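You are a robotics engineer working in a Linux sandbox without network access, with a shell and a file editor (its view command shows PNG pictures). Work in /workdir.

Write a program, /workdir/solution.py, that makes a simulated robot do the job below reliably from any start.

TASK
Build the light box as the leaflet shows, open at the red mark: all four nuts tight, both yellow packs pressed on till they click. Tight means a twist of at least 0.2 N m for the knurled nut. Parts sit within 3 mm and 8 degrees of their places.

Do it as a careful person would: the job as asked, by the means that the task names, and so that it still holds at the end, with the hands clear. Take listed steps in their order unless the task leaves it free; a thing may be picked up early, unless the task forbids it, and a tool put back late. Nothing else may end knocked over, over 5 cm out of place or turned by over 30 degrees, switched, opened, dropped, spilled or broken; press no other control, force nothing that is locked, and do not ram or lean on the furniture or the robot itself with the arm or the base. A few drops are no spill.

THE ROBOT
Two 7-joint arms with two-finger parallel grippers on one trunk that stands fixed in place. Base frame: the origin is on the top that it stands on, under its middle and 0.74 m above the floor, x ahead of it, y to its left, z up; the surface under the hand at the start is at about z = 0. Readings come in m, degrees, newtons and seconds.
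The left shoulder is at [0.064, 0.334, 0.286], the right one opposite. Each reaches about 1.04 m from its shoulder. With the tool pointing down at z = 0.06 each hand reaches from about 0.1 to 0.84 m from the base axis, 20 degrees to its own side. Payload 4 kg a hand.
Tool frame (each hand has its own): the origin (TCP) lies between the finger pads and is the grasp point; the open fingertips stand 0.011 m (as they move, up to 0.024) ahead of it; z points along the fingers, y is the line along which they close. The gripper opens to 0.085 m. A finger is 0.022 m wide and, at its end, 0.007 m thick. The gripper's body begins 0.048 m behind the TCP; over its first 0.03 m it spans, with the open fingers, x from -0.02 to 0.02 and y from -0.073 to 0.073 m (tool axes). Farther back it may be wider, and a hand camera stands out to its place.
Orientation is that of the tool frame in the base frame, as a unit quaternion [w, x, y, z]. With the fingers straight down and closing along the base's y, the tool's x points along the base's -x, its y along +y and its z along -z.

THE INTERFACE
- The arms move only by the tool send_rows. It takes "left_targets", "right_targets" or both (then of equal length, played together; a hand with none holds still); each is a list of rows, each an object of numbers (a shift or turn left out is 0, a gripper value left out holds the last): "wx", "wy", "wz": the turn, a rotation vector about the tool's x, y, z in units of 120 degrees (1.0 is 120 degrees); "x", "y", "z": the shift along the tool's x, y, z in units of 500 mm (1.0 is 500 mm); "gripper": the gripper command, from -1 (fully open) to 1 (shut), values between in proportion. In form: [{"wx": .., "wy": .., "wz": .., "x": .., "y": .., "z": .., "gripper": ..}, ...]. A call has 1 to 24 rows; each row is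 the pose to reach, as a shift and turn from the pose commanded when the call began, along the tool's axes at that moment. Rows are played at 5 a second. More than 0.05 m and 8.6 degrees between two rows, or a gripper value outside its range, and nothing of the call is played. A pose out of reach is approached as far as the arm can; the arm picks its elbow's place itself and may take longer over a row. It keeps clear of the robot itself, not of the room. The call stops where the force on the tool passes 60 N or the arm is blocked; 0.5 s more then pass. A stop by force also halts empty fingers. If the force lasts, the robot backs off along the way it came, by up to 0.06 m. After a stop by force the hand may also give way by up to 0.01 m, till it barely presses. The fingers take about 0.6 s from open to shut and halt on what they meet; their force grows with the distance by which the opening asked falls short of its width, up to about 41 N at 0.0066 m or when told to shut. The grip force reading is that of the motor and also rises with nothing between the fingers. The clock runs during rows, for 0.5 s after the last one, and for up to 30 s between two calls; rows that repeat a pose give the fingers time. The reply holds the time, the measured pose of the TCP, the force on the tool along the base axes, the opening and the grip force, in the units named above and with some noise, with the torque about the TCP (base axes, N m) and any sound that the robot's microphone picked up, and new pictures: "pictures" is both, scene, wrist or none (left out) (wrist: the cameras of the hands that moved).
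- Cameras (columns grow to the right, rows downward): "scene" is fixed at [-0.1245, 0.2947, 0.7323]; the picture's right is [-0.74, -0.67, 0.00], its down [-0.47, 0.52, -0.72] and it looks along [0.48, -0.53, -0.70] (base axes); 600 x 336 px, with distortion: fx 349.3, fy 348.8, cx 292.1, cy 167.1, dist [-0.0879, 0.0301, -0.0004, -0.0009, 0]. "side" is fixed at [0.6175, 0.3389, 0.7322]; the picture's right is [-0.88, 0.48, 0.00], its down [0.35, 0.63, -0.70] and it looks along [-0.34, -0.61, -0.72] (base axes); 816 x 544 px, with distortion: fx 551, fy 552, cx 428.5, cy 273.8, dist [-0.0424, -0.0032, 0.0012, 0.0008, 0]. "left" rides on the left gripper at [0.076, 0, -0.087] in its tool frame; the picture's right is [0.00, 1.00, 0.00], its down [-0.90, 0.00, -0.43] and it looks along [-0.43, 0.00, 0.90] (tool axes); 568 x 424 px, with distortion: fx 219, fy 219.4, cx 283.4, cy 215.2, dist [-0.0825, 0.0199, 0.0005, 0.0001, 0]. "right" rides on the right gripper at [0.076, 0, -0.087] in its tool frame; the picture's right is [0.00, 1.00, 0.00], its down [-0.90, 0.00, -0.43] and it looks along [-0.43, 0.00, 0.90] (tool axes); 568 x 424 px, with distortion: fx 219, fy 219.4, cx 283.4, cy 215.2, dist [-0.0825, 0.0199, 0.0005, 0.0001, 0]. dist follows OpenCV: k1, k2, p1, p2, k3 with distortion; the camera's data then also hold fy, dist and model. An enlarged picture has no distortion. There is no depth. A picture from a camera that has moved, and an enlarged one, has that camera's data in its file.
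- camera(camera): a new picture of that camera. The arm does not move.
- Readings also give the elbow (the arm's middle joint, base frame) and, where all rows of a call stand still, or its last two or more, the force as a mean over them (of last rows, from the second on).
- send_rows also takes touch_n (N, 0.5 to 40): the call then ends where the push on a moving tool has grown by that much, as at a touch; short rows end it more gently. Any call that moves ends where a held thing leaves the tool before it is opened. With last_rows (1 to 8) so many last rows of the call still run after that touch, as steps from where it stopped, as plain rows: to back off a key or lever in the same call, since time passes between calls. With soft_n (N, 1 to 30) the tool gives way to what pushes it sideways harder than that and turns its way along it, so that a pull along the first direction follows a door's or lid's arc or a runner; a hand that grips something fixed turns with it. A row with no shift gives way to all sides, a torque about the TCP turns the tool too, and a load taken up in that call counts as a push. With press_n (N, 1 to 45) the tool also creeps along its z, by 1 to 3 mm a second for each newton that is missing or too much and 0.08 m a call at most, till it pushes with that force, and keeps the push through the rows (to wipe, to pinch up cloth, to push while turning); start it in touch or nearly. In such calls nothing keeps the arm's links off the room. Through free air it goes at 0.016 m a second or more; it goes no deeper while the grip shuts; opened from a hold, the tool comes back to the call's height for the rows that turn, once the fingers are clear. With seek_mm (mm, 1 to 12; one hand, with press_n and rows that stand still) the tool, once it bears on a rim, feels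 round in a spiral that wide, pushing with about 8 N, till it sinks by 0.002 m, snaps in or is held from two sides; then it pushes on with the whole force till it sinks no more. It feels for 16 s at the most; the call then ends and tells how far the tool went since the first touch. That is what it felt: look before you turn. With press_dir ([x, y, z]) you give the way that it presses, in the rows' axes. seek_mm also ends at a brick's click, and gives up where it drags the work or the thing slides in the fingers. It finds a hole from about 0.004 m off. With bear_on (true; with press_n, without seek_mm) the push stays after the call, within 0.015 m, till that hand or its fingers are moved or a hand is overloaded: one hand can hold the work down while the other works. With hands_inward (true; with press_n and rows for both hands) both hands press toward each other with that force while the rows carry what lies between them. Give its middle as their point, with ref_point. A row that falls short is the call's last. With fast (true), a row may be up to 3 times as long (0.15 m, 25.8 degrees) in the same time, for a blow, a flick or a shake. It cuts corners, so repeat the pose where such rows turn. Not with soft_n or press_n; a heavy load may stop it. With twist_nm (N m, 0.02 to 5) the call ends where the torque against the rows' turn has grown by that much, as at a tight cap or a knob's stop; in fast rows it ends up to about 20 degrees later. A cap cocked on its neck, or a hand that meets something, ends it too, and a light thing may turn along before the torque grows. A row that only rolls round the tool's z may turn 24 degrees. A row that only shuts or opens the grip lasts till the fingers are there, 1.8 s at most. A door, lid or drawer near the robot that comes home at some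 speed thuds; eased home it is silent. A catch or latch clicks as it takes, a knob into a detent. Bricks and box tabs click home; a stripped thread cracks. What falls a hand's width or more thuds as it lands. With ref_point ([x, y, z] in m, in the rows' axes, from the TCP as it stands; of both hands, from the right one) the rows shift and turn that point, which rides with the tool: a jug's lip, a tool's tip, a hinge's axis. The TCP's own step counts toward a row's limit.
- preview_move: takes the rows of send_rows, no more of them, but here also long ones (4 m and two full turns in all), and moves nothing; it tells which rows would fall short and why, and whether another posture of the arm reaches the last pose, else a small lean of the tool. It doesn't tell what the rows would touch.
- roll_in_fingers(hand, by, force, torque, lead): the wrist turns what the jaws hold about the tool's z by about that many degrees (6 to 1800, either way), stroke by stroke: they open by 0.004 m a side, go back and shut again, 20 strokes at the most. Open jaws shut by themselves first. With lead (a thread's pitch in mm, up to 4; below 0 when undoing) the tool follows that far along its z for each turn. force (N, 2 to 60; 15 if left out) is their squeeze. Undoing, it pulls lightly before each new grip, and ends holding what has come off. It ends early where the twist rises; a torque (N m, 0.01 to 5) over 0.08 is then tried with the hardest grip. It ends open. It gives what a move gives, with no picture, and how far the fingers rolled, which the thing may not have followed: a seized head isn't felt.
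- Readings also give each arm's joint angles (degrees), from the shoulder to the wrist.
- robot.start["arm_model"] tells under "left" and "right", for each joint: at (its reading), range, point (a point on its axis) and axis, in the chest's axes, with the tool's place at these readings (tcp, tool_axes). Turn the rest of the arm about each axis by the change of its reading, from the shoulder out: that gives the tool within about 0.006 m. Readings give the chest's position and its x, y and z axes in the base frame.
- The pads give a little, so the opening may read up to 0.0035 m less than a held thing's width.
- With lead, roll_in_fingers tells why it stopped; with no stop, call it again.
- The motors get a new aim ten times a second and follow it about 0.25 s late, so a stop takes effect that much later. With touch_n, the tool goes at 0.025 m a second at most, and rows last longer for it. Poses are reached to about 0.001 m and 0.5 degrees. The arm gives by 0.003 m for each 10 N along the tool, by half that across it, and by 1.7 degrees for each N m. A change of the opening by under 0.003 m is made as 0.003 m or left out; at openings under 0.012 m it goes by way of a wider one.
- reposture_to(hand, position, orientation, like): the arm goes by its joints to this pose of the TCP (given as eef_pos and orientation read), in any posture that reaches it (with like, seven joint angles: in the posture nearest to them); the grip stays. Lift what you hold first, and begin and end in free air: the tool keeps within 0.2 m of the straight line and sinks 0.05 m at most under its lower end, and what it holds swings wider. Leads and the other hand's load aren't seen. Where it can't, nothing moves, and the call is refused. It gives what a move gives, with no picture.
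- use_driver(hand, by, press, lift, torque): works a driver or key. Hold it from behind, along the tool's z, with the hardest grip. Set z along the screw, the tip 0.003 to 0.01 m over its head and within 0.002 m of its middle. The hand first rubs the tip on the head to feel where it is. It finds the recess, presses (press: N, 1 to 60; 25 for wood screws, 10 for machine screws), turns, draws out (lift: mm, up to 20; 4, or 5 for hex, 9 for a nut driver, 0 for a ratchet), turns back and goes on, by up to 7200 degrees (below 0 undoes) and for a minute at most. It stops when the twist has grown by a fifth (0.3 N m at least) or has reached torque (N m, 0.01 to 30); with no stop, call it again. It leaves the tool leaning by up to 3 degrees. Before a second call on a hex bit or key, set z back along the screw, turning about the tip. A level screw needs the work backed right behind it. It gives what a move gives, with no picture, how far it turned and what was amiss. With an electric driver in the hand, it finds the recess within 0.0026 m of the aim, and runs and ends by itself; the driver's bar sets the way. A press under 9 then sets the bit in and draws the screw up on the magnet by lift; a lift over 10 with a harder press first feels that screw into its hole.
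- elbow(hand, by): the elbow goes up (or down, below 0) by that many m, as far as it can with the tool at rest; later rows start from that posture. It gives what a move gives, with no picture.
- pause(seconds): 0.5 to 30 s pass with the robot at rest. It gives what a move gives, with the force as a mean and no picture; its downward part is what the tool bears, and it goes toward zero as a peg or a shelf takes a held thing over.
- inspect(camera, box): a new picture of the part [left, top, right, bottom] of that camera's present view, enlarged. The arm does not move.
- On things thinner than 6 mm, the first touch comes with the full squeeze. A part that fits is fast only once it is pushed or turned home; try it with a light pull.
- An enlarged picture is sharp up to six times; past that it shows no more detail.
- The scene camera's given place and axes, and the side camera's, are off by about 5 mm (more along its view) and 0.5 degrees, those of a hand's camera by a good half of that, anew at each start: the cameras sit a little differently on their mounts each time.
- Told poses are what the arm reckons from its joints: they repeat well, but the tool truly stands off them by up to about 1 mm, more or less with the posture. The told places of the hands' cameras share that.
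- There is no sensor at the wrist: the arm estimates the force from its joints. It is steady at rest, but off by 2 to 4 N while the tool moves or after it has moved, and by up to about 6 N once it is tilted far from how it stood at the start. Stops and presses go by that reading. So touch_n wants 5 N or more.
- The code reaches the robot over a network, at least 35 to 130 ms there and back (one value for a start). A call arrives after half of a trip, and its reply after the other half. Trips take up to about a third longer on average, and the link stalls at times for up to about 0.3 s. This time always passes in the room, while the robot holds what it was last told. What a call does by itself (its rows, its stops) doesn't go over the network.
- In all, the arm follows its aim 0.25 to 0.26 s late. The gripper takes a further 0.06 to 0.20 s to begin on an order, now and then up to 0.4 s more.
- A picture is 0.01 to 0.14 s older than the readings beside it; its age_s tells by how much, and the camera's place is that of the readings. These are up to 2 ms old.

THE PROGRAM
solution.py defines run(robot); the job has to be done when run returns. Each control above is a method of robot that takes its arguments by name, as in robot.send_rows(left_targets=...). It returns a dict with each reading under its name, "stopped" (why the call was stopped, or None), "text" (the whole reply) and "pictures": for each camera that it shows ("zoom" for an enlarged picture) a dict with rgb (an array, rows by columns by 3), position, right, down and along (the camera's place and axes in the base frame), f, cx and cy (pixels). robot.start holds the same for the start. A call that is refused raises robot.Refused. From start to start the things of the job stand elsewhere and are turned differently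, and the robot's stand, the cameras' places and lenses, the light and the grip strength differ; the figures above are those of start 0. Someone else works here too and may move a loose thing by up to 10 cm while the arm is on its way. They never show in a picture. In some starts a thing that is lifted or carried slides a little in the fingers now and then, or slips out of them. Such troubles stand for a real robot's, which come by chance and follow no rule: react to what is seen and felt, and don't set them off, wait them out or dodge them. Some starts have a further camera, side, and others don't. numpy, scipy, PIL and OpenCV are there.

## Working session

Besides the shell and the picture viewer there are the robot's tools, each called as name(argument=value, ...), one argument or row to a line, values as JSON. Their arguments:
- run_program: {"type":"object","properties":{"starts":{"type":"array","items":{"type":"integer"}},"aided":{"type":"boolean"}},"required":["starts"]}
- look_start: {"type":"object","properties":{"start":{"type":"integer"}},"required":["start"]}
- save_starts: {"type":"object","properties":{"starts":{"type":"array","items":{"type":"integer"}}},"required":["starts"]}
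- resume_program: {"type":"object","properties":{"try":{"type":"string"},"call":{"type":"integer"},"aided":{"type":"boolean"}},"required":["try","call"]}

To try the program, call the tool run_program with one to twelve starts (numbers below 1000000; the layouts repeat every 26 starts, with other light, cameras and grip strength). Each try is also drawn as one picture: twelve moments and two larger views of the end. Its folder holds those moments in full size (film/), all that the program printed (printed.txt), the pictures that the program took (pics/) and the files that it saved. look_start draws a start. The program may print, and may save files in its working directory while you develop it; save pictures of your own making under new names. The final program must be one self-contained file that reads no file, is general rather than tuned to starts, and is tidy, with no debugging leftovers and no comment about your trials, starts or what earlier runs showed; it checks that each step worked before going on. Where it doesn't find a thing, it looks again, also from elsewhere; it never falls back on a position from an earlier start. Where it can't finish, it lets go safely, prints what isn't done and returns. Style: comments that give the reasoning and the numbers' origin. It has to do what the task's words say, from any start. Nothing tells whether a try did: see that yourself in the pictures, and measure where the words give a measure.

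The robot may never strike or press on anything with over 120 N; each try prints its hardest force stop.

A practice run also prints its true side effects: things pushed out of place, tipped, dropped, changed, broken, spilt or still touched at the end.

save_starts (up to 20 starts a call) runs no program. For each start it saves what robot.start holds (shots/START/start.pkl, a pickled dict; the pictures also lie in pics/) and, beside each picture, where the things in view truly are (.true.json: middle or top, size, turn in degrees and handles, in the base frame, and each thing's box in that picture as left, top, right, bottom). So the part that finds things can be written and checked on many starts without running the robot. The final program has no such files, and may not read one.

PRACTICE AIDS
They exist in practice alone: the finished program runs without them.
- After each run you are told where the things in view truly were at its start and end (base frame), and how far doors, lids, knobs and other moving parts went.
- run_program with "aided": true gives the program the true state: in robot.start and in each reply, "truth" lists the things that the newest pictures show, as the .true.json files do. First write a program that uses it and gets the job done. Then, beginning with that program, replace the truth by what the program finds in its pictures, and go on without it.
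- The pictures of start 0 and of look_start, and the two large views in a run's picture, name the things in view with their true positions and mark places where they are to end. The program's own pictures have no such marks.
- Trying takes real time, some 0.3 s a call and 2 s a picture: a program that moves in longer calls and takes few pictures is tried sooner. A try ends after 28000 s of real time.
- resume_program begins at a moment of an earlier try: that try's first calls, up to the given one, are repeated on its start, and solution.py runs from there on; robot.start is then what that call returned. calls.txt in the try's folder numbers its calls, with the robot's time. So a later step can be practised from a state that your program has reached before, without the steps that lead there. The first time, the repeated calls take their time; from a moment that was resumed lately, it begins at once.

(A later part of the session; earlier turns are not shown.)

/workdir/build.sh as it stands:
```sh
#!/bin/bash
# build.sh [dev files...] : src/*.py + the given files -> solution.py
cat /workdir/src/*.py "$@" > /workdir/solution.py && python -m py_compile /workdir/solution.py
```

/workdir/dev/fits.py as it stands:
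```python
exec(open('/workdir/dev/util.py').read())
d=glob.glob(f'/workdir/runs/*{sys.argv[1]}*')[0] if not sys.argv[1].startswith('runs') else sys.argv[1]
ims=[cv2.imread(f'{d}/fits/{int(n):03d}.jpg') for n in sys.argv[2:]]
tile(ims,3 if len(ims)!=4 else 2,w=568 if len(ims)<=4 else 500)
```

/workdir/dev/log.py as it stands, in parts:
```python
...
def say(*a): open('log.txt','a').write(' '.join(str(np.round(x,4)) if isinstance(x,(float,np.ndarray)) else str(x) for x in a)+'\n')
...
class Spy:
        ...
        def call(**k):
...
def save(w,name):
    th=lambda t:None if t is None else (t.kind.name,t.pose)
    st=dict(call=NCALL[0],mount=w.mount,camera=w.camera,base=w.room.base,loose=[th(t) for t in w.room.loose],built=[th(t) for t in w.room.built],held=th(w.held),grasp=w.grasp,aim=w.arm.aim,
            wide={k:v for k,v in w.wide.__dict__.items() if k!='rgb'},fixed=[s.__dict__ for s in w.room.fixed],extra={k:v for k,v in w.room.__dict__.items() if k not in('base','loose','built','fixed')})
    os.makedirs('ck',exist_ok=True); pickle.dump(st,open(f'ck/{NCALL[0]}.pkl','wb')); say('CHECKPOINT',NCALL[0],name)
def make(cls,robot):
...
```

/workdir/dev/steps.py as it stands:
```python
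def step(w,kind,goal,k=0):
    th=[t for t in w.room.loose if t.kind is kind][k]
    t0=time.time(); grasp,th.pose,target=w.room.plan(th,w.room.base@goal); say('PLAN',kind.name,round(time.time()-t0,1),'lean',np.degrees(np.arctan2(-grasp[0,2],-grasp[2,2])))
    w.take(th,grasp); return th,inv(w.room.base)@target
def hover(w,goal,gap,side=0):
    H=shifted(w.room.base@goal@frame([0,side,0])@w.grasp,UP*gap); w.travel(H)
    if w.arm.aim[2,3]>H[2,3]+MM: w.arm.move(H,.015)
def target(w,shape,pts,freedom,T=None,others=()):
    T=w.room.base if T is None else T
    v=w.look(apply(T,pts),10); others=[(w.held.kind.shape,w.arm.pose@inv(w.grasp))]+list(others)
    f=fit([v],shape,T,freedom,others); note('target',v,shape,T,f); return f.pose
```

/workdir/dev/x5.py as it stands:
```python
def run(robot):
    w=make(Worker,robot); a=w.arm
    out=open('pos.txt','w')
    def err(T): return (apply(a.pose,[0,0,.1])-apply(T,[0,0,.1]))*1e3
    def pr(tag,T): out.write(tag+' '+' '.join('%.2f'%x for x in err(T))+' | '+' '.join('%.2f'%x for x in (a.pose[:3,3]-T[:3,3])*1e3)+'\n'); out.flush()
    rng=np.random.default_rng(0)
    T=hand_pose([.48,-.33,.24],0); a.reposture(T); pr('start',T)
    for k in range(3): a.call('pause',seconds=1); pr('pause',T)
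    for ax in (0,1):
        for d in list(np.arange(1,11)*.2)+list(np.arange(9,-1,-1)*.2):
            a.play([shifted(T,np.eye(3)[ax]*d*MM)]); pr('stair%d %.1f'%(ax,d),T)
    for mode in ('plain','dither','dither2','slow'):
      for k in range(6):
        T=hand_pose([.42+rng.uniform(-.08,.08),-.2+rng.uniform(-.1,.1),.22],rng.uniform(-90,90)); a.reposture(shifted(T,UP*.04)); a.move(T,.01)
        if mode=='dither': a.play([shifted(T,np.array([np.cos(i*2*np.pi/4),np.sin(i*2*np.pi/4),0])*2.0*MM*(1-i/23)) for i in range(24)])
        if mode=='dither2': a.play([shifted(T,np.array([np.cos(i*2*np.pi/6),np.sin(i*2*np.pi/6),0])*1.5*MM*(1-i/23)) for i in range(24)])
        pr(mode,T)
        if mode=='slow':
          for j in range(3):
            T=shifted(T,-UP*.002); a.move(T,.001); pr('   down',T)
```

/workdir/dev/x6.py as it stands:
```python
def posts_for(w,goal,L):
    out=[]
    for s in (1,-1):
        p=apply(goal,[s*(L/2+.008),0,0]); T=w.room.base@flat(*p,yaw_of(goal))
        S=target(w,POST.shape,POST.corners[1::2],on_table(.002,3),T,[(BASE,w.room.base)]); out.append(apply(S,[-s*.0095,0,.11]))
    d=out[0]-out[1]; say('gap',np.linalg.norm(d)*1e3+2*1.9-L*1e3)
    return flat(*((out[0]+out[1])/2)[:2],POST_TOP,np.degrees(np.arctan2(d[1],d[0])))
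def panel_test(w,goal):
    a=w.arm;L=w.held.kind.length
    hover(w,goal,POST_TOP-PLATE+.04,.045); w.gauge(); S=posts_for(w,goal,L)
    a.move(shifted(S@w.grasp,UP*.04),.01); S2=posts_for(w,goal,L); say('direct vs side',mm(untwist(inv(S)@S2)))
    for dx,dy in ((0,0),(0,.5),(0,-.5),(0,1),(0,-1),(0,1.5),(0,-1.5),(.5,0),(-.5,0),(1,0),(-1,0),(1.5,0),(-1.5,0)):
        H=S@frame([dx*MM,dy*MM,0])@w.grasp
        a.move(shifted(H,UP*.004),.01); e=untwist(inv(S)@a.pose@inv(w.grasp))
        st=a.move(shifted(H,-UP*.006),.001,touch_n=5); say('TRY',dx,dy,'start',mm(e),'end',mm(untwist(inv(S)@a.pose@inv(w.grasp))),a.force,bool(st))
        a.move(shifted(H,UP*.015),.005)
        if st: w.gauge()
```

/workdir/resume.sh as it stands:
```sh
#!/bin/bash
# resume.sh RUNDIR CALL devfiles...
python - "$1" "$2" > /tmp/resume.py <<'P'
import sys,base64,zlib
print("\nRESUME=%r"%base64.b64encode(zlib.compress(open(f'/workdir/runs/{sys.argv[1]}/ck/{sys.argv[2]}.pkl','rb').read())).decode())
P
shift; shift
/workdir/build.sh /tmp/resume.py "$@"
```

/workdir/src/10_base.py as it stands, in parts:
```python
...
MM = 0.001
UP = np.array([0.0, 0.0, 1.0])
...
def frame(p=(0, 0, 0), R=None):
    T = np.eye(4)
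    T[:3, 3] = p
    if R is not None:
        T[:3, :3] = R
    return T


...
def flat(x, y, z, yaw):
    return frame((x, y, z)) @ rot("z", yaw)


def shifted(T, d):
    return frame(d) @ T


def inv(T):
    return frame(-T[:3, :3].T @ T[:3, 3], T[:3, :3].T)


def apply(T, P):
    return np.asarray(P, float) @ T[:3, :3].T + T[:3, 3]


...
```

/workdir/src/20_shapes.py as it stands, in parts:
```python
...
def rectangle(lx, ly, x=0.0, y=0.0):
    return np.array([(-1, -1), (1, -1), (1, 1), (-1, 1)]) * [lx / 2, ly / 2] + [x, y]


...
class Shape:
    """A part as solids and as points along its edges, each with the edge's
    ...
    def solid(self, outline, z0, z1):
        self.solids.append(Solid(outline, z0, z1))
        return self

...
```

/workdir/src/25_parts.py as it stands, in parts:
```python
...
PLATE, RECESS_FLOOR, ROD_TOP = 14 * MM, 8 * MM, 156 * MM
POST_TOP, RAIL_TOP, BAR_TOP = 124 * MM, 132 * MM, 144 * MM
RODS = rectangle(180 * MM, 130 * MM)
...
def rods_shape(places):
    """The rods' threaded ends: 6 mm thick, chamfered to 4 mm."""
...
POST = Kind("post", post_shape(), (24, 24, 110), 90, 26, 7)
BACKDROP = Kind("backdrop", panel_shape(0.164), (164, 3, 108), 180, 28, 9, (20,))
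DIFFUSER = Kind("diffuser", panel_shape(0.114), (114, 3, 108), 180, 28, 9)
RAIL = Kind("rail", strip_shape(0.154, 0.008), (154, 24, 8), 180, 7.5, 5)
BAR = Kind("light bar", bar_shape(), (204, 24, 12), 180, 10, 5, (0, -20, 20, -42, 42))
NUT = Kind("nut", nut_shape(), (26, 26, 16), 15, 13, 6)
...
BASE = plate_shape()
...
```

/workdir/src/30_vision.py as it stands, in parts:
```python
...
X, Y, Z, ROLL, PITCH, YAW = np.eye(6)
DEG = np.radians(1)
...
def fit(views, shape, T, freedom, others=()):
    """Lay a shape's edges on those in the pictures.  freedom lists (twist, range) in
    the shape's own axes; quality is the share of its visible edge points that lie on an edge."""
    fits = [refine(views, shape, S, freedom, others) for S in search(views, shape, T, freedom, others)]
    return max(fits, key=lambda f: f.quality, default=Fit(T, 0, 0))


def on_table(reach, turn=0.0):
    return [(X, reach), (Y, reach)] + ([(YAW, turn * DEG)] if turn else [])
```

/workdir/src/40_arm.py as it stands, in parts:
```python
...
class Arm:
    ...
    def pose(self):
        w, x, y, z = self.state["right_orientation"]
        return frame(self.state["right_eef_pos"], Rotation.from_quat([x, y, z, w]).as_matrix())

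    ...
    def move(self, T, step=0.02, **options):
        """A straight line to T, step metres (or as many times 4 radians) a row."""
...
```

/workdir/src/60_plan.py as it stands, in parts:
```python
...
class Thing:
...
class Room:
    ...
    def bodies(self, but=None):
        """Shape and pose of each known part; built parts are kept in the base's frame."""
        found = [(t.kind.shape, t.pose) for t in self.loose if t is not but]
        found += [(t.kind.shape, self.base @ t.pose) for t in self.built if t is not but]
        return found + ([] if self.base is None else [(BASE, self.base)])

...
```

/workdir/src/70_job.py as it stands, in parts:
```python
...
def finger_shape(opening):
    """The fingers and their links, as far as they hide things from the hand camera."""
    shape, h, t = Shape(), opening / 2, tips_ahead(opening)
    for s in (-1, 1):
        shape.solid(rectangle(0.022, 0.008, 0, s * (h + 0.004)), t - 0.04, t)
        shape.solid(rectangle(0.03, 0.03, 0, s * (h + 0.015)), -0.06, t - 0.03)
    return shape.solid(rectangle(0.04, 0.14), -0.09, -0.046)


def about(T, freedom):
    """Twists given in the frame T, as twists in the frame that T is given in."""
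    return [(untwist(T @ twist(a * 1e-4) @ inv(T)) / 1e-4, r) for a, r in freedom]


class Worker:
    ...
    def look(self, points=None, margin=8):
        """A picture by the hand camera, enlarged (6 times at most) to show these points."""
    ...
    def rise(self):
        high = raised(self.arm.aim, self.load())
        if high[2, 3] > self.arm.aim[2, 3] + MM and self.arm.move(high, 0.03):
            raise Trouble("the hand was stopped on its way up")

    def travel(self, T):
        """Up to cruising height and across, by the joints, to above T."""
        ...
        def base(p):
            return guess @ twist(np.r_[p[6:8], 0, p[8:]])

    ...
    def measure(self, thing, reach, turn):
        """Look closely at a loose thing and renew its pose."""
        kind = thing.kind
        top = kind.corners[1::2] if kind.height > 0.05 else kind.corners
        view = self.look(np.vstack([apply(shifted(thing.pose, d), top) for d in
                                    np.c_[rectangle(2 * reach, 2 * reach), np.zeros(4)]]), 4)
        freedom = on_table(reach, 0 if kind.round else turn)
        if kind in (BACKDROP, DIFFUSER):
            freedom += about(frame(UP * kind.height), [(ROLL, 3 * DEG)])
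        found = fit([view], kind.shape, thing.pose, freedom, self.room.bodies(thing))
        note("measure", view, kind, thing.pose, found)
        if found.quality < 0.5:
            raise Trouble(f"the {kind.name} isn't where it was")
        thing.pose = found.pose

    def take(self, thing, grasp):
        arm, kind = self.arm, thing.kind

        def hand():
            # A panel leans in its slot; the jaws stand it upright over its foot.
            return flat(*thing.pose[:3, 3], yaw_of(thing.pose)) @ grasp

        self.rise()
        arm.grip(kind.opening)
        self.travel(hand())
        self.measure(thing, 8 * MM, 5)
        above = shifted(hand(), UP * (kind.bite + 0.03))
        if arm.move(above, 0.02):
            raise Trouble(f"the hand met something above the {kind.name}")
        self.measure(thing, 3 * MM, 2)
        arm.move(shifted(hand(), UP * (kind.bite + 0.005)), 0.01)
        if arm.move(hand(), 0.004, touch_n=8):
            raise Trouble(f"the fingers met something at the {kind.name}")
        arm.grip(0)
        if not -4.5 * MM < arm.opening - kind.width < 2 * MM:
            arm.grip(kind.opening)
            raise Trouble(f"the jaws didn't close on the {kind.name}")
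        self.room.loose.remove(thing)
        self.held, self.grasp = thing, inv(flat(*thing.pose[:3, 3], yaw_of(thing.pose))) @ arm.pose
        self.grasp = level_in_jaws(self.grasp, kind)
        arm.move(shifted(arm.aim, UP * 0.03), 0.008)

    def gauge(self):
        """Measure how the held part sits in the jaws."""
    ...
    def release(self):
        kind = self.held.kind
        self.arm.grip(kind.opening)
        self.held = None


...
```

run_program(
  starts=[9],
  aided=true,
)

```text
start 9: the program ran to its end; ended at 275 s after 158 calls; force stops 0; side effects: box side0 is still touched; picture: runs/013_start9/film.png
truly, at the start (base frame, m): light box base middle [0.415, -0.042, 0.078], turned -90.0 degrees; grooved post middle [0.471, -0.183, 0.065], turned -86.0 degrees; grooved post middle [0.476, -0.253, 0.065], turned -86.0 degrees; grooved post middle [0.407, -0.188, 0.065], turned -86.0 degrees; grooved post middle [0.413, -0.258, 0.065], turned -86.0 degrees; diffuser panel middle [0.378, 0.231, 0.059], turned -100.0 degrees; diffuser panel middle [0.417, 0.224, 0.059], turned -100.0 degrees; backdrop panel middle [0.456, 0.217, 0.059], turned -100.0 degrees; sample puck middle [0.507, -0.387, 0.012], turned -165.0 degrees; top rail middle [0.19, 0.212, 0.016], turned -92.0 degrees; light bar middle [0.238, -0.005, 0.02], turned -94.0 degrees; top rail middle [0.246, 0.21, 0.016], turned -92.0 degrees; light bar middle [0.292, -0.008, 0.02], turned -94.0 degrees; knurled nut middle [0.19, -0.179, 0.008], turned -151.0 degrees; knurled nut middle [0.077, -0.117, 0.008], turned 176.0 degrees; knurled nut middle [0.271, -0.219, 0.008], turned -174.0 degrees
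truly, at the end (base frame, m): light box base middle [0.415, -0.042, 0.078], turned -90.0 degrees; grooved post middle [0.351, 0.049, 0.069], turned -90.0 degrees; grooved post middle [0.35, -0.132, 0.069], turned -90.0 degrees; grooved post middle [0.48, -0.132, 0.069], turned -90.0 degrees; grooved post middle [0.48, 0.048, 0.069], turned -90.0 degrees; diffuser panel middle [0.414, -0.132, 0.194], turned 180.0 degrees; diffuser panel middle [0.417, 0.224, 0.059], turned -100.0 degrees; backdrop panel middle [0.456, 0.217, 0.059], turned -100.0 degrees; sample puck middle [0.415, -0.042, 0.02], turned 180.0 degrees; top rail middle [0.19, 0.212, 0.016], turned -92.0 degrees; light bar middle [0.238, -0.005, 0.02], turned -94.0 degrees; top rail middle [0.246, 0.21, 0.016], turned -92.0 degrees; light bar middle [0.292, -0.008, 0.02], turned -94.0 degrees; knurled nut middle [0.19, -0.179, 0.008], turned -151.0 degrees; knurled nut middle [0.077, -0.117, 0.008], turned 176.0 degrees; knurled nut middle [0.271, -0.219, 0.008], turned -174.0 degrees
```

```bash
cd /workdir && L=runs/013_start9/log.txt; grep -E "short|CHECK" $L | tr '\n' ';'; echo; sed -n '/posts done/,$p' $L | grep -E "FIT|TRY|gap|direct|PLAN" | cut -c1-170; N=$(sed -n '/posts done/,$p' $L | grep -m1 FIT | awk '{print $2}'); python dev/fits.py 013_start9 $N $((N+1)) $((N+3)) $((N+4)) $((N+5)) $((N+6)) $((N+7))
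```

```text
CHECKPOINT 9 cal;short by 0.5966;CHECKPOINT 27 post;short by -0.2004;CHECKPOINT 45 post;short by 0.3024;CHECKPOINT 63 post;short by -0.4432;CHECKPOINT 81 post;short by -0.2398;CHECKPOINT 99 posts done;CHECKPOINT 108 diffuser held;
PLAN diffuser 0.0 lean -0.0
  FIT 25 measure diffuser q 0.93 n 177 (-0.11 -1.54 0.03 -2.23 0.00 0.18)
  FIT 26 measure diffuser q 0.97 n 166 (-0.05 -0.31 -0.00 -0.04 0.00 0.02)
  FIT 27 gauge diffuser q 0.97 n 69 (-0.02 -0.18 0.00 0.06 0.00 0.01)
  FIT 28 gauge free diffuser q 0.99 n 68 (0.26 -0.18 2.67 0.07 0.18 -0.00)
  FIT 29 target  q 0.96 n 74 (-0.10 -0.56 0.00 0.00 0.00 0.07)
  FIT 30 target  q 0.97 n 177 (-0.11 -0.02 0.00 0.00 0.00 0.39)
gap 0.8103
  FIT 31 target  q 0.93 n 83 (-0.10 -0.58 0.00 0.00 0.00 0.10)
  FIT 32 target  q 1.00 n 37 (-0.30 -0.02 0.00 0.00 0.00 0.28)
gap 1.001
direct vs side (-0.09 -0.02 0.00 0.00 0.00 0.00)
TRY 0 0 start (0.16 0.07 3.64 0.18 0.04 0.07) end (0.36 0.07 -5.76 0.18 0.04 0.07) [ 0.9  0.  -1.2] False
TRY 0 0.5 start (0.36 0.27 4.14 0.18 0.04 0.07) end (0.15 0.67 -6.06 0.18 0.04 0.07) [ 0.4  1.5 -1.8] False
TRY 0 -0.5 start (-0.04 -0.24 3.64 0.18 0.04 0.07) end (0.16 -0.03 -5.86 0.18 0.04 0.07) [ 1.6  1.7 -1.7] False
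TRY 0 1 start (0.45 1.27 3.74 0.18 0.04 0.07) end (0.36 0.46 -5.76 0.06 0.03 0.07) [ 1.9  1.6 -0.8] False
TRY 0 -1 start (0.07 -1.13 3.14 0.18 0.04 0.07) end (0.46 -0.63 -5.96 0.18 0.04 0.07) [ 0.1  1.1 -1.3] False
TRY 0 1.5 start (-0.15 1.56 3.54 0.06 0.03 0.07) end (0.45 1.77 0.24 0.18 0.04 0.07) [ 1.   1.5 -0.9] True
  FIT 33 gauge diffuser q 1.00 n 69 (-0.04 -0.36 0.00 -0.04 0.00 0.01)
  FIT 34 gauge free diffuser q 0.99 n 75 (2.80 -0.41 1.50 -0.08 -1.16 -0.04)
TRY 0 -1.5 start (-0.07 -2.52 4.04 -0.33 0.15 0.08) end (-0.17 -2.43 0.14 -0.44 0.03 0.08) [0.  1.9 0.9] True
  FIT 35 gauge diffuser q 0.99 n 70 (0.20 0.40 -0.00 0.02 -0.00 0.15)
  FIT 36 gauge free diffuser q 0.97 n 74 (2.46 0.41 1.86 0.01 -0.84 0.10)
TRY 0.5 0 start (1.12 0.62 4.04 0.16 -0.08 0.11) end (0.92 0.32 -6.36 0.16 0.04 0.11) [ 1.7  2.1 -1.2] False
TRY -0.5 0 start (0.12 0.21 3.64 0.16 0.04 0.11) end (0.03 0.21 -6.06 0.16 -0.08 0.11) [ 0.7  1.4 -0.5] False
TRY 1 0 start (1.43 0.52 4.14 0.16 -0.08 0.11) end (1.02 0.52 -6.56 0.16 0.04 0.11) [ 1.5  0.8 -1.3] False
TRY -1 0 start (-0.98 0.30 3.14 0.16 0.04 0.11) end (-0.37 0.41 -6.06 0.16 -0.08 0.11) [-1.   2.2 -1.5] False
TRY 1.5 0 start (2.02 0.42 3.74 0.16 0.04 0.11) end (1.72 0.51 -5.86 0.04 0.03 0.11) [-1.7  1.7 -0.9] False
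TRY -1.5 0 start (-0.98 0.30 3.54 0.16 0.04 0.11) end (-0.47 0.40 -5.86 0.16 -0.08 0.11) [ 0.2  1.7 -1.7] False
```

View /workdir/view/s1.png

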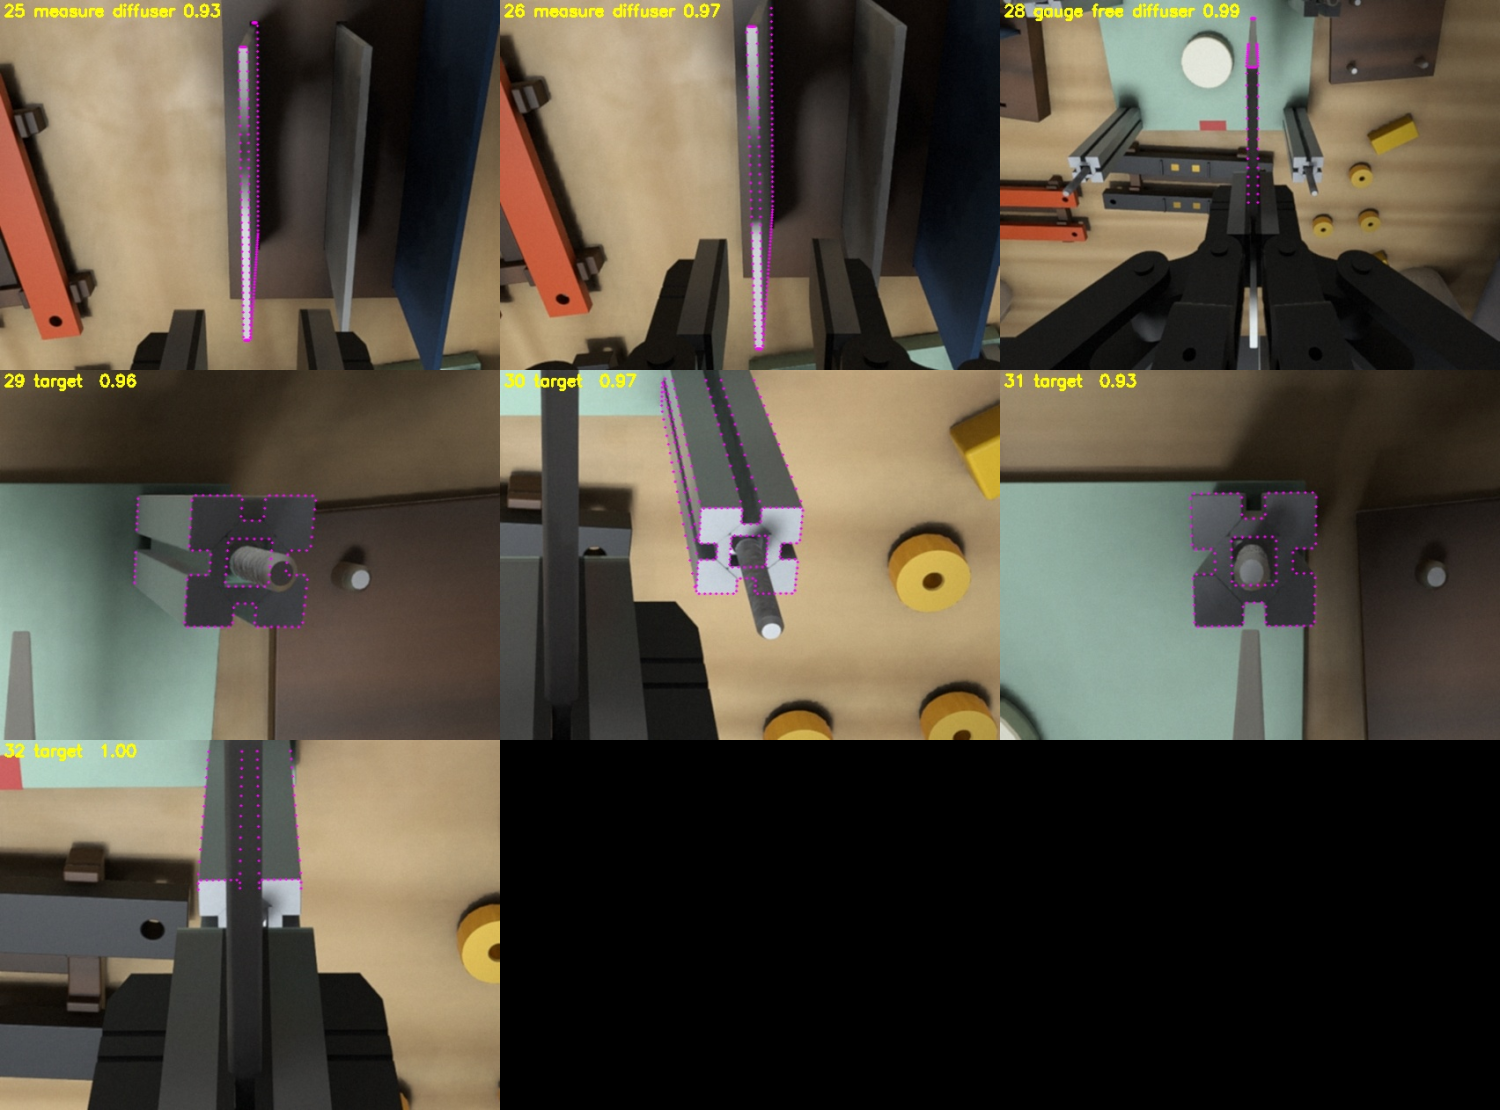

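```bash
cd /workdir && python - <<'E'
s=open('src/70_job.py').read()
s=s.replace('''        shape.solid(rectangle(0.022, 0.008, 0, s * (h + 0.004)), t - 0.04, t)
        shape.solid(rectangle(0.03, 0.03, 0, s * (h + 0.015)), -0.06, t - 0.03)
    return shape.solid(rectangle(0.04, 0.14), -0.09, -0.046)''','''        shape.solid(rectangle(0.022, 0.006, 0, s * (h + 0.0048)), t - 0.04, t)
        shape.solid(rectangle(0.03, 0.03, 0, s * (h + 0.018)), -0.06, t - 0.03)
    return shape.solid(rectangle(0.04, 0.14), -0.09, -0.06)''')
open('src/70_job.py','w').write(s)
E
cat > dev/x7.py <<'E'
def done(w,H,kind,goal):
    say('short by',(w.arm.pose[2,3]-H[2,3])*1e3); w.release(); w.room.built.append(Thing(kind,goal)); w.rise(); save(w,kind.name+' done')
def run(robot):
    w=make(Worker,robot); a=w.arm
    for kind,g in ((BACKDROP,flat(0,.065,PLATE,0)),(DIFFUSER,flat(.09,0,PLATE,90)),(DIFFUSER,flat(-.09,0,PLATE,90))):
        th,goal=step(w,kind,g)
        hover(w,goal,POST_TOP-PLATE+.04,.045); w.gauge(); S=posts_for(w,goal,kind.length); H=S@w.grasp
        a.move(shifted(H,UP*.04),.01); a.move(shifted(H,UP*.004),.01)
        if a.move(shifted(H,-UP*.006),.001,touch_n=5): return
        a.move(shifted(H,-UP*.112),.005,touch_n=10); done(w,shifted(H,-UP*.11),kind,goal)
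    for kind,g in ((RAIL,flat(.09,0,POST_TOP,90)),(RAIL,flat(-.09,0,POST_TOP,90)),(BAR,flat(0,.065,RAIL_TOP,0)),(BAR,flat(0,-.065,RAIL_TOP,0))):
        th,goal=step(w,kind,g)
        hover(w,goal,ROD_TOP-goal[2,3]+.04,.045); w.gauge(); tips=[]
        for s in (1,-1):
            x,y,_=apply(goal,[s*(kind.length/2-.012),0,0])
            B=target(w,rods_shape([(x,y)]),[(x,y,ROD_TOP),(x,y,POST_TOP)],on_table(.002),others=[b for b in w.room.bodies() if b[0] is not BASE]); tips.append(apply(B,[x,y,0]))
        d=tips[0]-tips[1]; say('span',np.linalg.norm(d)*1e3)
        H=flat(*((tips[0]+tips[1])/2)[:2],goal[2,3],np.degrees(np.arctan2(d[1],d[0])))@w.grasp; top=shifted(H,UP*(ROD_TOP-goal[2,3]))
        a.move(shifted(top,UP*.02),.01); a.move(shifted(top,UP*.004),.01)
        if a.move(shifted(top,-UP*.005),.001,touch_n=5): return
        a.move(shifted(H,-UP*.002),.003,touch_n=8); done(w,H,kind,goal)
    x,y=RODS[0]
    th,goal=step(w,NUT,frame([x,y,BAR_TOP]),2)
    hover(w,goal,ROD_TOP-BAR_TOP+.04); w.gauge()
    B=target(w,rods_shape([(x,y)]),[(x,y,ROD_TOP),(x,y,BAR_TOP)],on_table(.002),others=[b for b in w.room.bodies() if b[0] is not BASE])
    H=B@goal@w.grasp; say('seated z',H[2,3]); top=shifted(H,UP*(ROD_TOP-BAR_TOP)); a.move(shifted(top,UP*.004),.01); save(w,'nut above')
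    a.move(shifted(top,-UP*.008),.001,touch_n=5); say('above seat',(a.pose[2,3]-H[2,3])*1e3); w.look(apply(a.pose@inv(w.grasp),NUT.corners)); save(w,'nut touch')
    for k in range(6):
        a.call('roll_in_fingers',hand='right',by=720,lead=1.0,torque=.3); say('above seat',(a.pose[2,3]-H[2,3])*1e3); w.look(apply(w.room.base@goal,NUT.corners),20)
        if k==0: say(a.state['text'])
E
./resume.sh 013_start9 99 dev/log.py dev/steps.py dev/x6.py dev/x7.py
```

```text
(no output)
```

resume_program(
  try="013_start9",
  call=99,
  aided=true,
)

```text
start 9: the program crashed; ended at 231 s after 33 calls; force stops 0; side effects: none; picture: runs/014_start9/film.png
truly, at the start (base frame, m): light box base middle [0.415, -0.042, 0.078], turned -90.0 degrees; grooved post middle [0.471, -0.183, 0.065], turned -86.0 degrees; grooved post middle [0.476, -0.253, 0.065], turned -86.0 degrees; grooved post middle [0.407, -0.188, 0.065], turned -86.0 degrees; grooved post middle [0.413, -0.258, 0.065], turned -86.0 degrees; diffuser panel middle [0.378, 0.231, 0.059], turned -100.0 degrees; diffuser panel middle [0.417, 0.224, 0.059], turned -100.0 degrees; backdrop panel middle [0.456, 0.217, 0.059], turned -100.0 degrees; sample puck middle [0.507, -0.387, 0.012], turned -165.0 degrees; top rail middle [0.19, 0.212, 0.016], turned -92.0 degrees; light bar middle [0.238, -0.005, 0.02], turned -94.0 degrees; top rail middle [0.246, 0.21, 0.016], turned -92.0 degrees; light bar middle [0.292, -0.008, 0.02], turned -94.0 degrees; knurled nut middle [0.19, -0.179, 0.008], turned -151.0 degrees; knurled nut middle [0.077, -0.117, 0.008], turned 176.0 degrees; knurled nut middle [0.271, -0.219, 0.008], turned -174.0 degrees
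truly, at the end (base frame, m): light box base middle [0.415, -0.042, 0.078], turned -90.0 degrees; grooved post middle [0.351, 0.049, 0.069], turned -90.0 degrees; grooved post middle [0.35, -0.132, 0.069], turned -90.0 degrees; grooved post middle [0.48, -0.132, 0.069], turned -90.0 degrees; grooved post middle [0.48, 0.048, 0.069], turned -90.0 degrees; diffuser panel middle [0.378, 0.232, 0.059], turned -100.0 degrees; diffuser panel middle [0.413, 0.225, 0.059], turned -100.0 degrees; backdrop panel middle [0.48, -0.042, 0.068], turned -90.0 degrees; sample puck middle [0.415, -0.042, 0.02], turned 180.0 degrees; top rail middle [0.19, 0.212, 0.016], turned -92.0 degrees; light bar middle [0.238, -0.005, 0.02], turned -94.0 degrees; top rail middle [0.246, 0.21, 0.016], turned -92.0 degrees; light bar middle [0.292, -0.008, 0.02], turned -94.0 degrees; knurled nut middle [0.19, -0.179, 0.008], turned -151.0 degrees; knurled nut middle [0.077, -0.117, 0.008], turned 176.0 degrees; knurled nut middle [0.271, -0.219, 0.008], turned -174.0 degrees
Traceback (most recent call last):
  File "solution.py", line 903, in run
    hover(w,goal,POST_TOP-PLATE+.04,.045); w.gauge(); S=posts_for(w,goal,kind.length); H=S@w.grasp
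    ~~~~~^^^^^^^^^^^^^^^^^^^^^^^^^^^^^^^^
  File "solution.py", line 874, in hover
    H=shifted(w.room.base@goal@frame([0,side,0])@w.grasp,UP*gap); w.travel(H)
                                                                  ~~~~~~~~^^^
  File "solution.py", line 691, in travel
    self.rise()
    ~~~~~~~~~^^
  File "solution.py", line 687, in rise
    raise Trouble("the hand was stopped on its way up")
<run_path>.Trouble: the hand was stopped on its way up
```

```bash
cd /workdir && cut -c1-250 runs/014_start9/log.txt | tail -22; tail -3 runs/014_start9/calls.txt
```

```text
  FIT 4 target  q 0.78 n 78 (0.33 -0.19 0.00 0.00 0.00 -0.16)
  FIT 5 target  q 0.00 n 0 (0.00 0.00 0.00 0.00 0.00 0.00)
gap 1.1311
117 send 5  t 207.1 p 479.8 -25.5 269.7 F [0.3, 1.3, -1.6] T [-0.32, -0.05, 0.14] w 3.0 36.5  
118 send 4  t 208.5 p 479.8 -25.6 233.5 F [1.4, 1.3, -1.2] T [-0.33, 0.3, 0.31] w 3.0 37.2  
119 send 11 {'touch_n': 5} t 211.3 p 479.5 -26.0 223.7 F [1.0, 1.6, -1.0] T [-0.26, 0.14, 0.27] w 3.0 36.7  
120 send 22 {'touch_n': 10} t 216.3 p 480.1 -25.5 120.0 F [0.8, 2.8, 2.4] T [-0.7, -0.07, 0.01] w 3.0 37.3  
short by 0.0002
121 send 1  t 217.7 p 480.1 -25.6 119.8 F [0.8, 1.4, -0.9] T [-0.31, -0.04, 0.01] w 20.7 0.1  
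122 send 4  t 219.1 p 479.9 -25.5 221.3 F [-0.5, 0.9, -0.6] T [-0.44, -0.16, 0.06] w 20.7 0.2  
CHECKPOINT 122 backdrop done
PLAN diffuser 0.0 lean -0.0
123 send 1  t 219.9 p 479.8 -25.3 220.8 F [-0.7, 1.0, -0.4] T [-0.48, -0.19, -0.02] w 20.7 0.0  
124 repo 0  t 222.9 p 377.5 231.3 218.9 F [0.7, 1.7, -1.0] T [-0.15, 0.06, 0.0] w 20.7 0.0  
  FIT 6 measure diffuser q 0.99 n 177 (-0.76 1.86 0.05 -3.41 -0.01 0.48)
126 send 3  t 224.3 p 376.1 230.6 167.6 F [-0.4, 1.0, -0.4] T [-0.27, -0.01, -0.01] w 20.7 0.1  
  FIT 7 measure diffuser q 0.98 n 169 (0.43 -0.25 -0.00 -0.00 -0.00 0.02)
128 send 3  t 225.7 p 376.1 230.5 141.4 F [0.6, 1.3, 0.4] T [-0.33, 0.04, 0.03] w 20.7 0.1  
129 send 9 {'touch_n': 8} t 228.1 p 376.3 230.5 109.0 F [-0.6, 1.3, -1.1] T [-0.35, -0.19, 0.1] w 20.7 0.1  
130 send 1  t 229.1 p 376.4 230.6 109.2 F [-0.6, 1.4, -0.6] T [-0.34, -0.21, 0.09] w 3.0 37.4  
131 send 4  t 230.5 p 376.8 230.4 138.8 F [0.8, -0.2, -0.4] T [-0.08, -0.03, -0.05] w 0.0 33.9  
132 send 6  t 230.9 p 376.6 230.7 139.9 F [0.9, 0.5, 0.0] T [-0.21, -0.02, -0.09] w 0.0 34.1 stopped in row 1 (right hand): the held thing left the tool; the commanded pose is now the measured one 
130 229.1 s send_rows
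131 230.5 s send_rows
132 230.9 s send_rows
```

View /workdir/runs/014_start9/film.png

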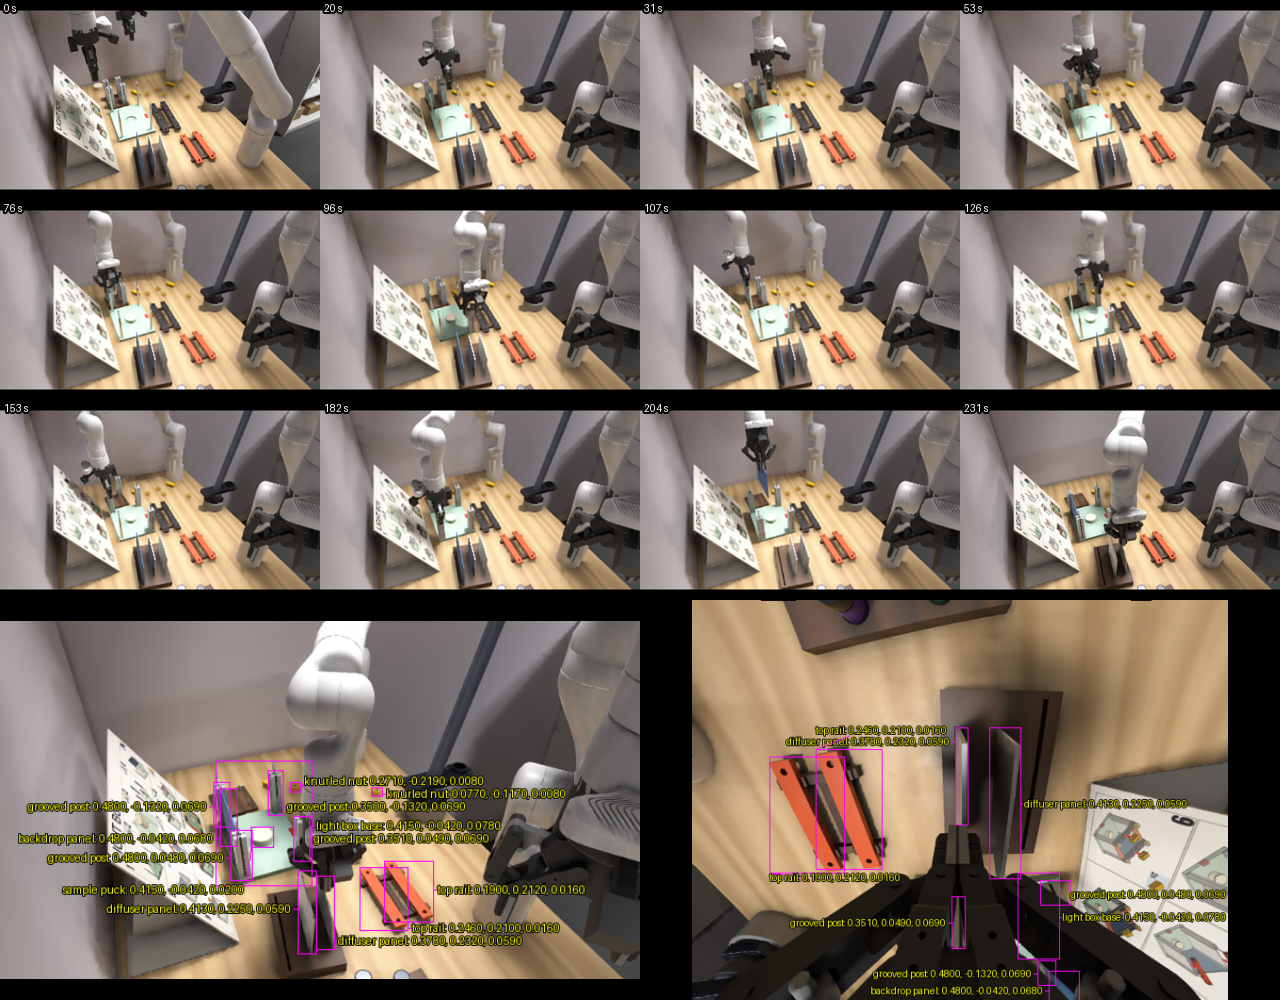

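```bash
cd /workdir && cut -c1-200 runs/014_start9/log.txt | head -17; python dev/fits.py 014_start9 0 1 3 5 6 7
```

```text
PLAN backdrop 0.0 lean -12.0
102 send 1  t 186.8 p 479.9 48.3 218.9 F [0.3, 1.0, -0.7] T [-0.2, -0.02, -0.03] w 21.1 0.0  
103 repo 0  t 191.2 p 459.1 233.4 220.1 F [1.2, 1.1, -1.7] T [-0.17, 0.16, 0.06] w 21.1 0.0  
  FIT 0 measure backdrop q 1.00 n 126 (0.05 1.96 0.00 -0.04 -0.00 0.18)
105 send 3  t 192.6 p 457.1 234.0 168.8 F [0.6, 1.4, -0.3] T [-0.35, 0.02, 0.08] w 21.1 0.2  
  FIT 1 measure backdrop q 0.99 n 126 (0.05 -0.24 0.00 -0.02 -0.00 -0.01)
107 send 3  t 193.9 p 456.8 233.5 143.4 F [1.6, 1.6, -1.1] T [-0.41, 0.31, 0.04] w 21.1 0.1  
108 send 9 {'touch_n': 8} t 196.4 p 457.5 233.1 110.5 F [0.4, 0.6, -0.4] T [-0.16, -0.06, 0.03] w 21.1 0.0  
109 send 1  t 197.4 p 457.9 233.1 111.0 F [1.0, 1.7, -0.5] T [-0.43, -0.25, 0.11] w 3.3 36.7  
110 send 4  t 198.8 p 457.1 233.7 141.0 F [-0.6, 1.3, -2.2] T [-0.3, 0.0, 0.1] w 3.0 37.1  
111 send 6  t 200.6 p 456.7 233.7 300.5 F [1.3, 1.3, -1.3] T [-0.39, 0.13, 0.22] w 3.0 36.3  
112 repo 0  t 203.7 p 434.7 -25.7 301.0 F [-0.4, 2.7, -1.4] T [-0.45, -0.17, 0.06] w 3.0 36.3  
113 send 3  t 205.1 p 434.7 -25.5 269.2 F [0.9, 1.1, -0.4] T [-0.24, 0.12, 0.14] w 3.0 36.3  
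  FIT 2 gauge backdrop q 0.91 n 95 (-0.14 -0.22 -0.00 -0.01 -0.00 0.09)
  FIT 3 gauge free backdrop q 0.88 n 95 (4.38 -0.21 1.43 0.01 -2.59 0.03)
  FIT 4 target  q 0.78 n 78 (0.33 -0.19 0.00 0.00 0.00 -0.16)
  FIT 5 target  q 0.00 n 0 (0.00 0.00 0.00 0.00 0.00 0.00)
```

View /workdir/view/s1.png

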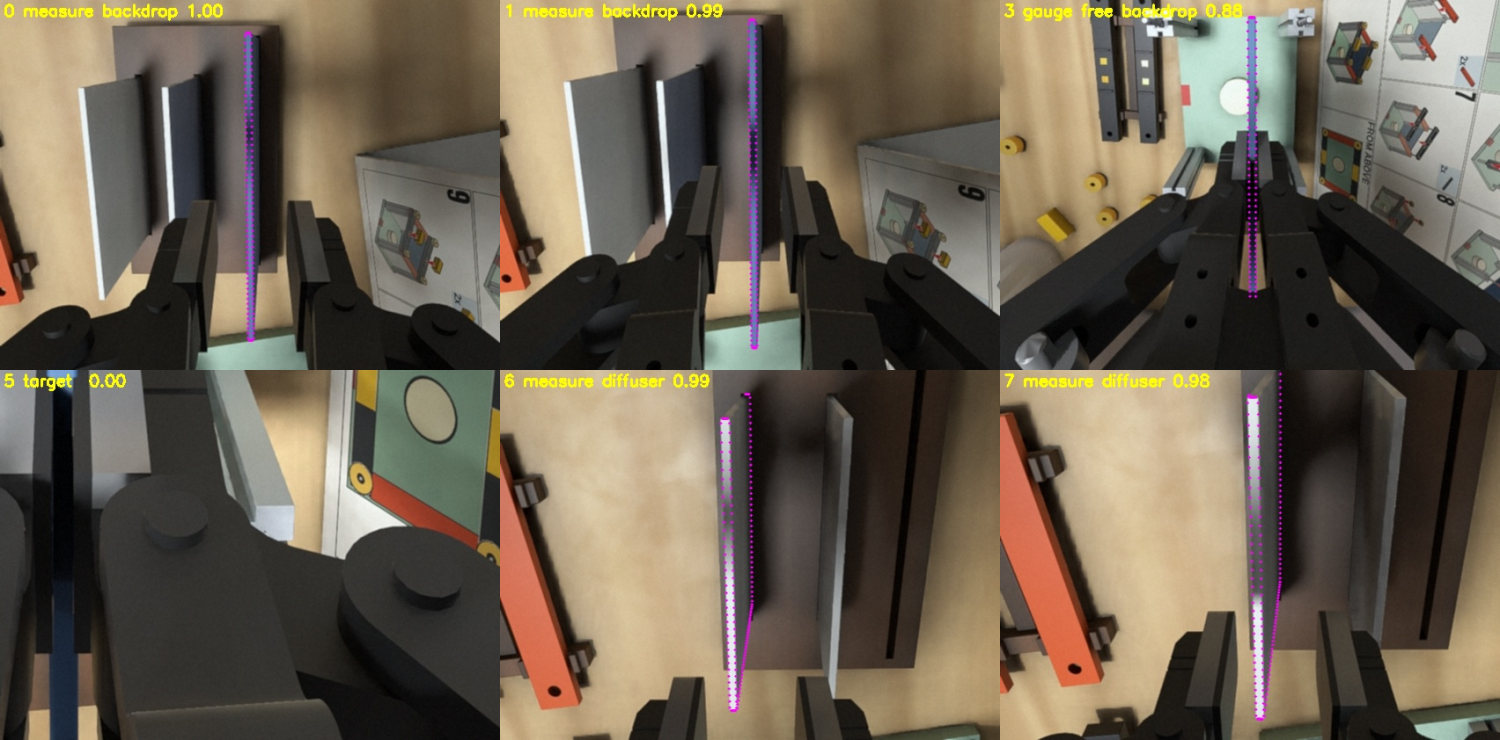

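```bash
cd /workdir && python - <<'E'
s=open('src/70_job.py').read()
s=s.replace('''        if kind in (BACKDROP, DIFFUSER):
            freedom += about(frame(UP * kind.height), [(ROLL, 3 * DEG)])
        found = fit([view], kind.shape, thing.pose, freedom, self.room.bodies(thing))
''','''        others = self.room.bodies(thing)
        if kind in PANELS:
            others.append((SLOT, thing.pose))
            freedom += about(frame(UP * kind.height), [(ROLL, turn * DEG)])
        found = fit([view], kind.shape, thing.pose, freedom, others)
''')
s=s.replace('''        self.travel(hand())
        self.measure(thing, 8 * MM, 5)
''','''        self.travel(frame(thing.pose[:3, 1] * 0.03 * (kind in PANELS)) @ hand())
        self.measure(thing, 8 * MM, 5)
''').replace("self.measure(thing, 3 * MM, 2)","self.measure(thing, 3 * MM, 1)")
open('src/70_job.py','w').write(s)
s=open('src/25_parts.py').read()
s+='''PANELS = BACKDROP, DIFFUSER
SLOT = Shape().solid(rectangle(0.18, 0.04), -0.005, 0.022)
'''
open('src/25_parts.py','w').write(s)
s=open('dev/steps.py').read()
s=s.replace("    w.take(th,grasp); return","""    for k in range(3):
        w.take(th,grasp); w.arm.move(shifted(w.arm.aim,UP*.002)); say('lifted',w.arm.opening)
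        if w.arm.opening>kind.width*.5: break
        w.held=None; w.room.loose.append(th)
    return""")
open('dev/steps.py','w').write(s)
s=open('dev/x7.py').read()
s=s.replace("((BACKDROP,flat(0,.065,PLATE,0)),(DIFFUSER","((DIFFUSER")
s=s.replace("hover(w,goal,POST_TOP-PLATE+.04,.045); w.gauge(); S=posts_for(w,goal,kind.length); H=S@w.grasp","""hover(w,goal,POST_TOP-PLATE+.04); w.gauge(); T=w.room.base@goal@frame([kind.length/2+.008,0,0])
        S=target(w,POST.shape,POST.corners[1::2],on_table(.002,3),T,[(BASE,w.room.base)]); H=shifted(w.room.base@goal,S[:3,3]-T[:3,3]+UP*.11)@w.grasp""")
a=s.index("tips=[]"); b=s.index("; top=shifted(H,UP*(ROD_TOP-goal")
s=s[:a]+"""x,y,_=apply(goal,[(kind.length/2-.012),0,0])
        B=target(w,rods_shape([(x,y)]),[(x,y,ROD_TOP),(x,y,POST_TOP)],on_table(.002),others=[b for b in w.room.bodies() if b[0] is not BASE])
        H=B@goal@w.grasp"""+s[b:]
open('dev/x7.py','w').write(s)
E
./resume.sh 014_start9 122 dev/log.py dev/steps.py dev/x6.py dev/x7.py
```

```text
(no output)
```

resume_program(
  try="014_start9",
  call=122,
  aided=true,
)

```text
start 9: the program ran to its end; ended at 631 s after 153 calls; force stops 0; side effects: none; picture: runs/015_start9/film.png
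truly, at the start (base frame, m): light box base middle [0.415, -0.042, 0.078], turned -90.0 degrees; grooved post middle [0.471, -0.183, 0.065], turned -86.0 degrees; grooved post middle [0.476, -0.253, 0.065], turned -86.0 degrees; grooved post middle [0.407, -0.188, 0.065], turned -86.0 degrees; grooved post middle [0.413, -0.258, 0.065], turned -86.0 degrees; diffuser panel middle [0.378, 0.231, 0.059], turned -100.0 degrees; diffuser panel middle [0.417, 0.224, 0.059], turned -100.0 degrees; backdrop panel middle [0.456, 0.217, 0.059], turned -100.0 degrees; sample puck middle [0.507, -0.387, 0.012], turned -165.0 degrees; top rail middle [0.19, 0.212, 0.016], turned -92.0 degrees; light bar middle [0.238, -0.005, 0.02], turned -94.0 degrees; top rail middle [0.246, 0.21, 0.016], turned -92.0 degrees; light bar middle [0.292, -0.008, 0.02], turned -94.0 degrees; knurled nut middle [0.19, -0.179, 0.008], turned -151.0 degrees; knurled nut middle [0.077, -0.117, 0.008], turned 176.0 degrees; knurled nut middle [0.271, -0.219, 0.008], turned -174.0 degrees
truly, at the end (base frame, m): light box base middle [0.415, -0.042, 0.078], turned -90.0 degrees; grooved post middle [0.35, 0.048, 0.069], turned -90.0 degrees; grooved post middle [0.35, -0.132, 0.069], turned -90.0 degrees; grooved post middle [0.48, -0.132, 0.069], turned -90.0 degrees; grooved post middle [0.48, 0.048, 0.069], turned -90.0 degrees; diffuser panel middle [0.415, -0.132, 0.068], turned -180.0 degrees; diffuser panel middle [0.415, 0.049, 0.068], turned -180.0 degrees; backdrop panel middle [0.48, -0.042, 0.068], turned -90.0 degrees; sample puck middle [0.415, -0.042, 0.02], turned -180.0 degrees; top rail middle [0.415, -0.132, 0.128], turned -180.0 degrees; light bar middle [0.481, -0.042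, 0.14], turned -90.0 degrees; top rail middle [0.416, 0.048, 0.128], turned -180.0 degrees; light bar middle [0.35, -0.043, 0.14], turned -91.0 degrees; knurled nut middle [0.19, -0.179, 0.008], turned -151.0 degrees; knurled nut middle [0.077, -0.117, 0.008], turned 176.0 degrees; knurled nut middle [0.35, 0.048, 0.152], turned -108.0 degrees
```

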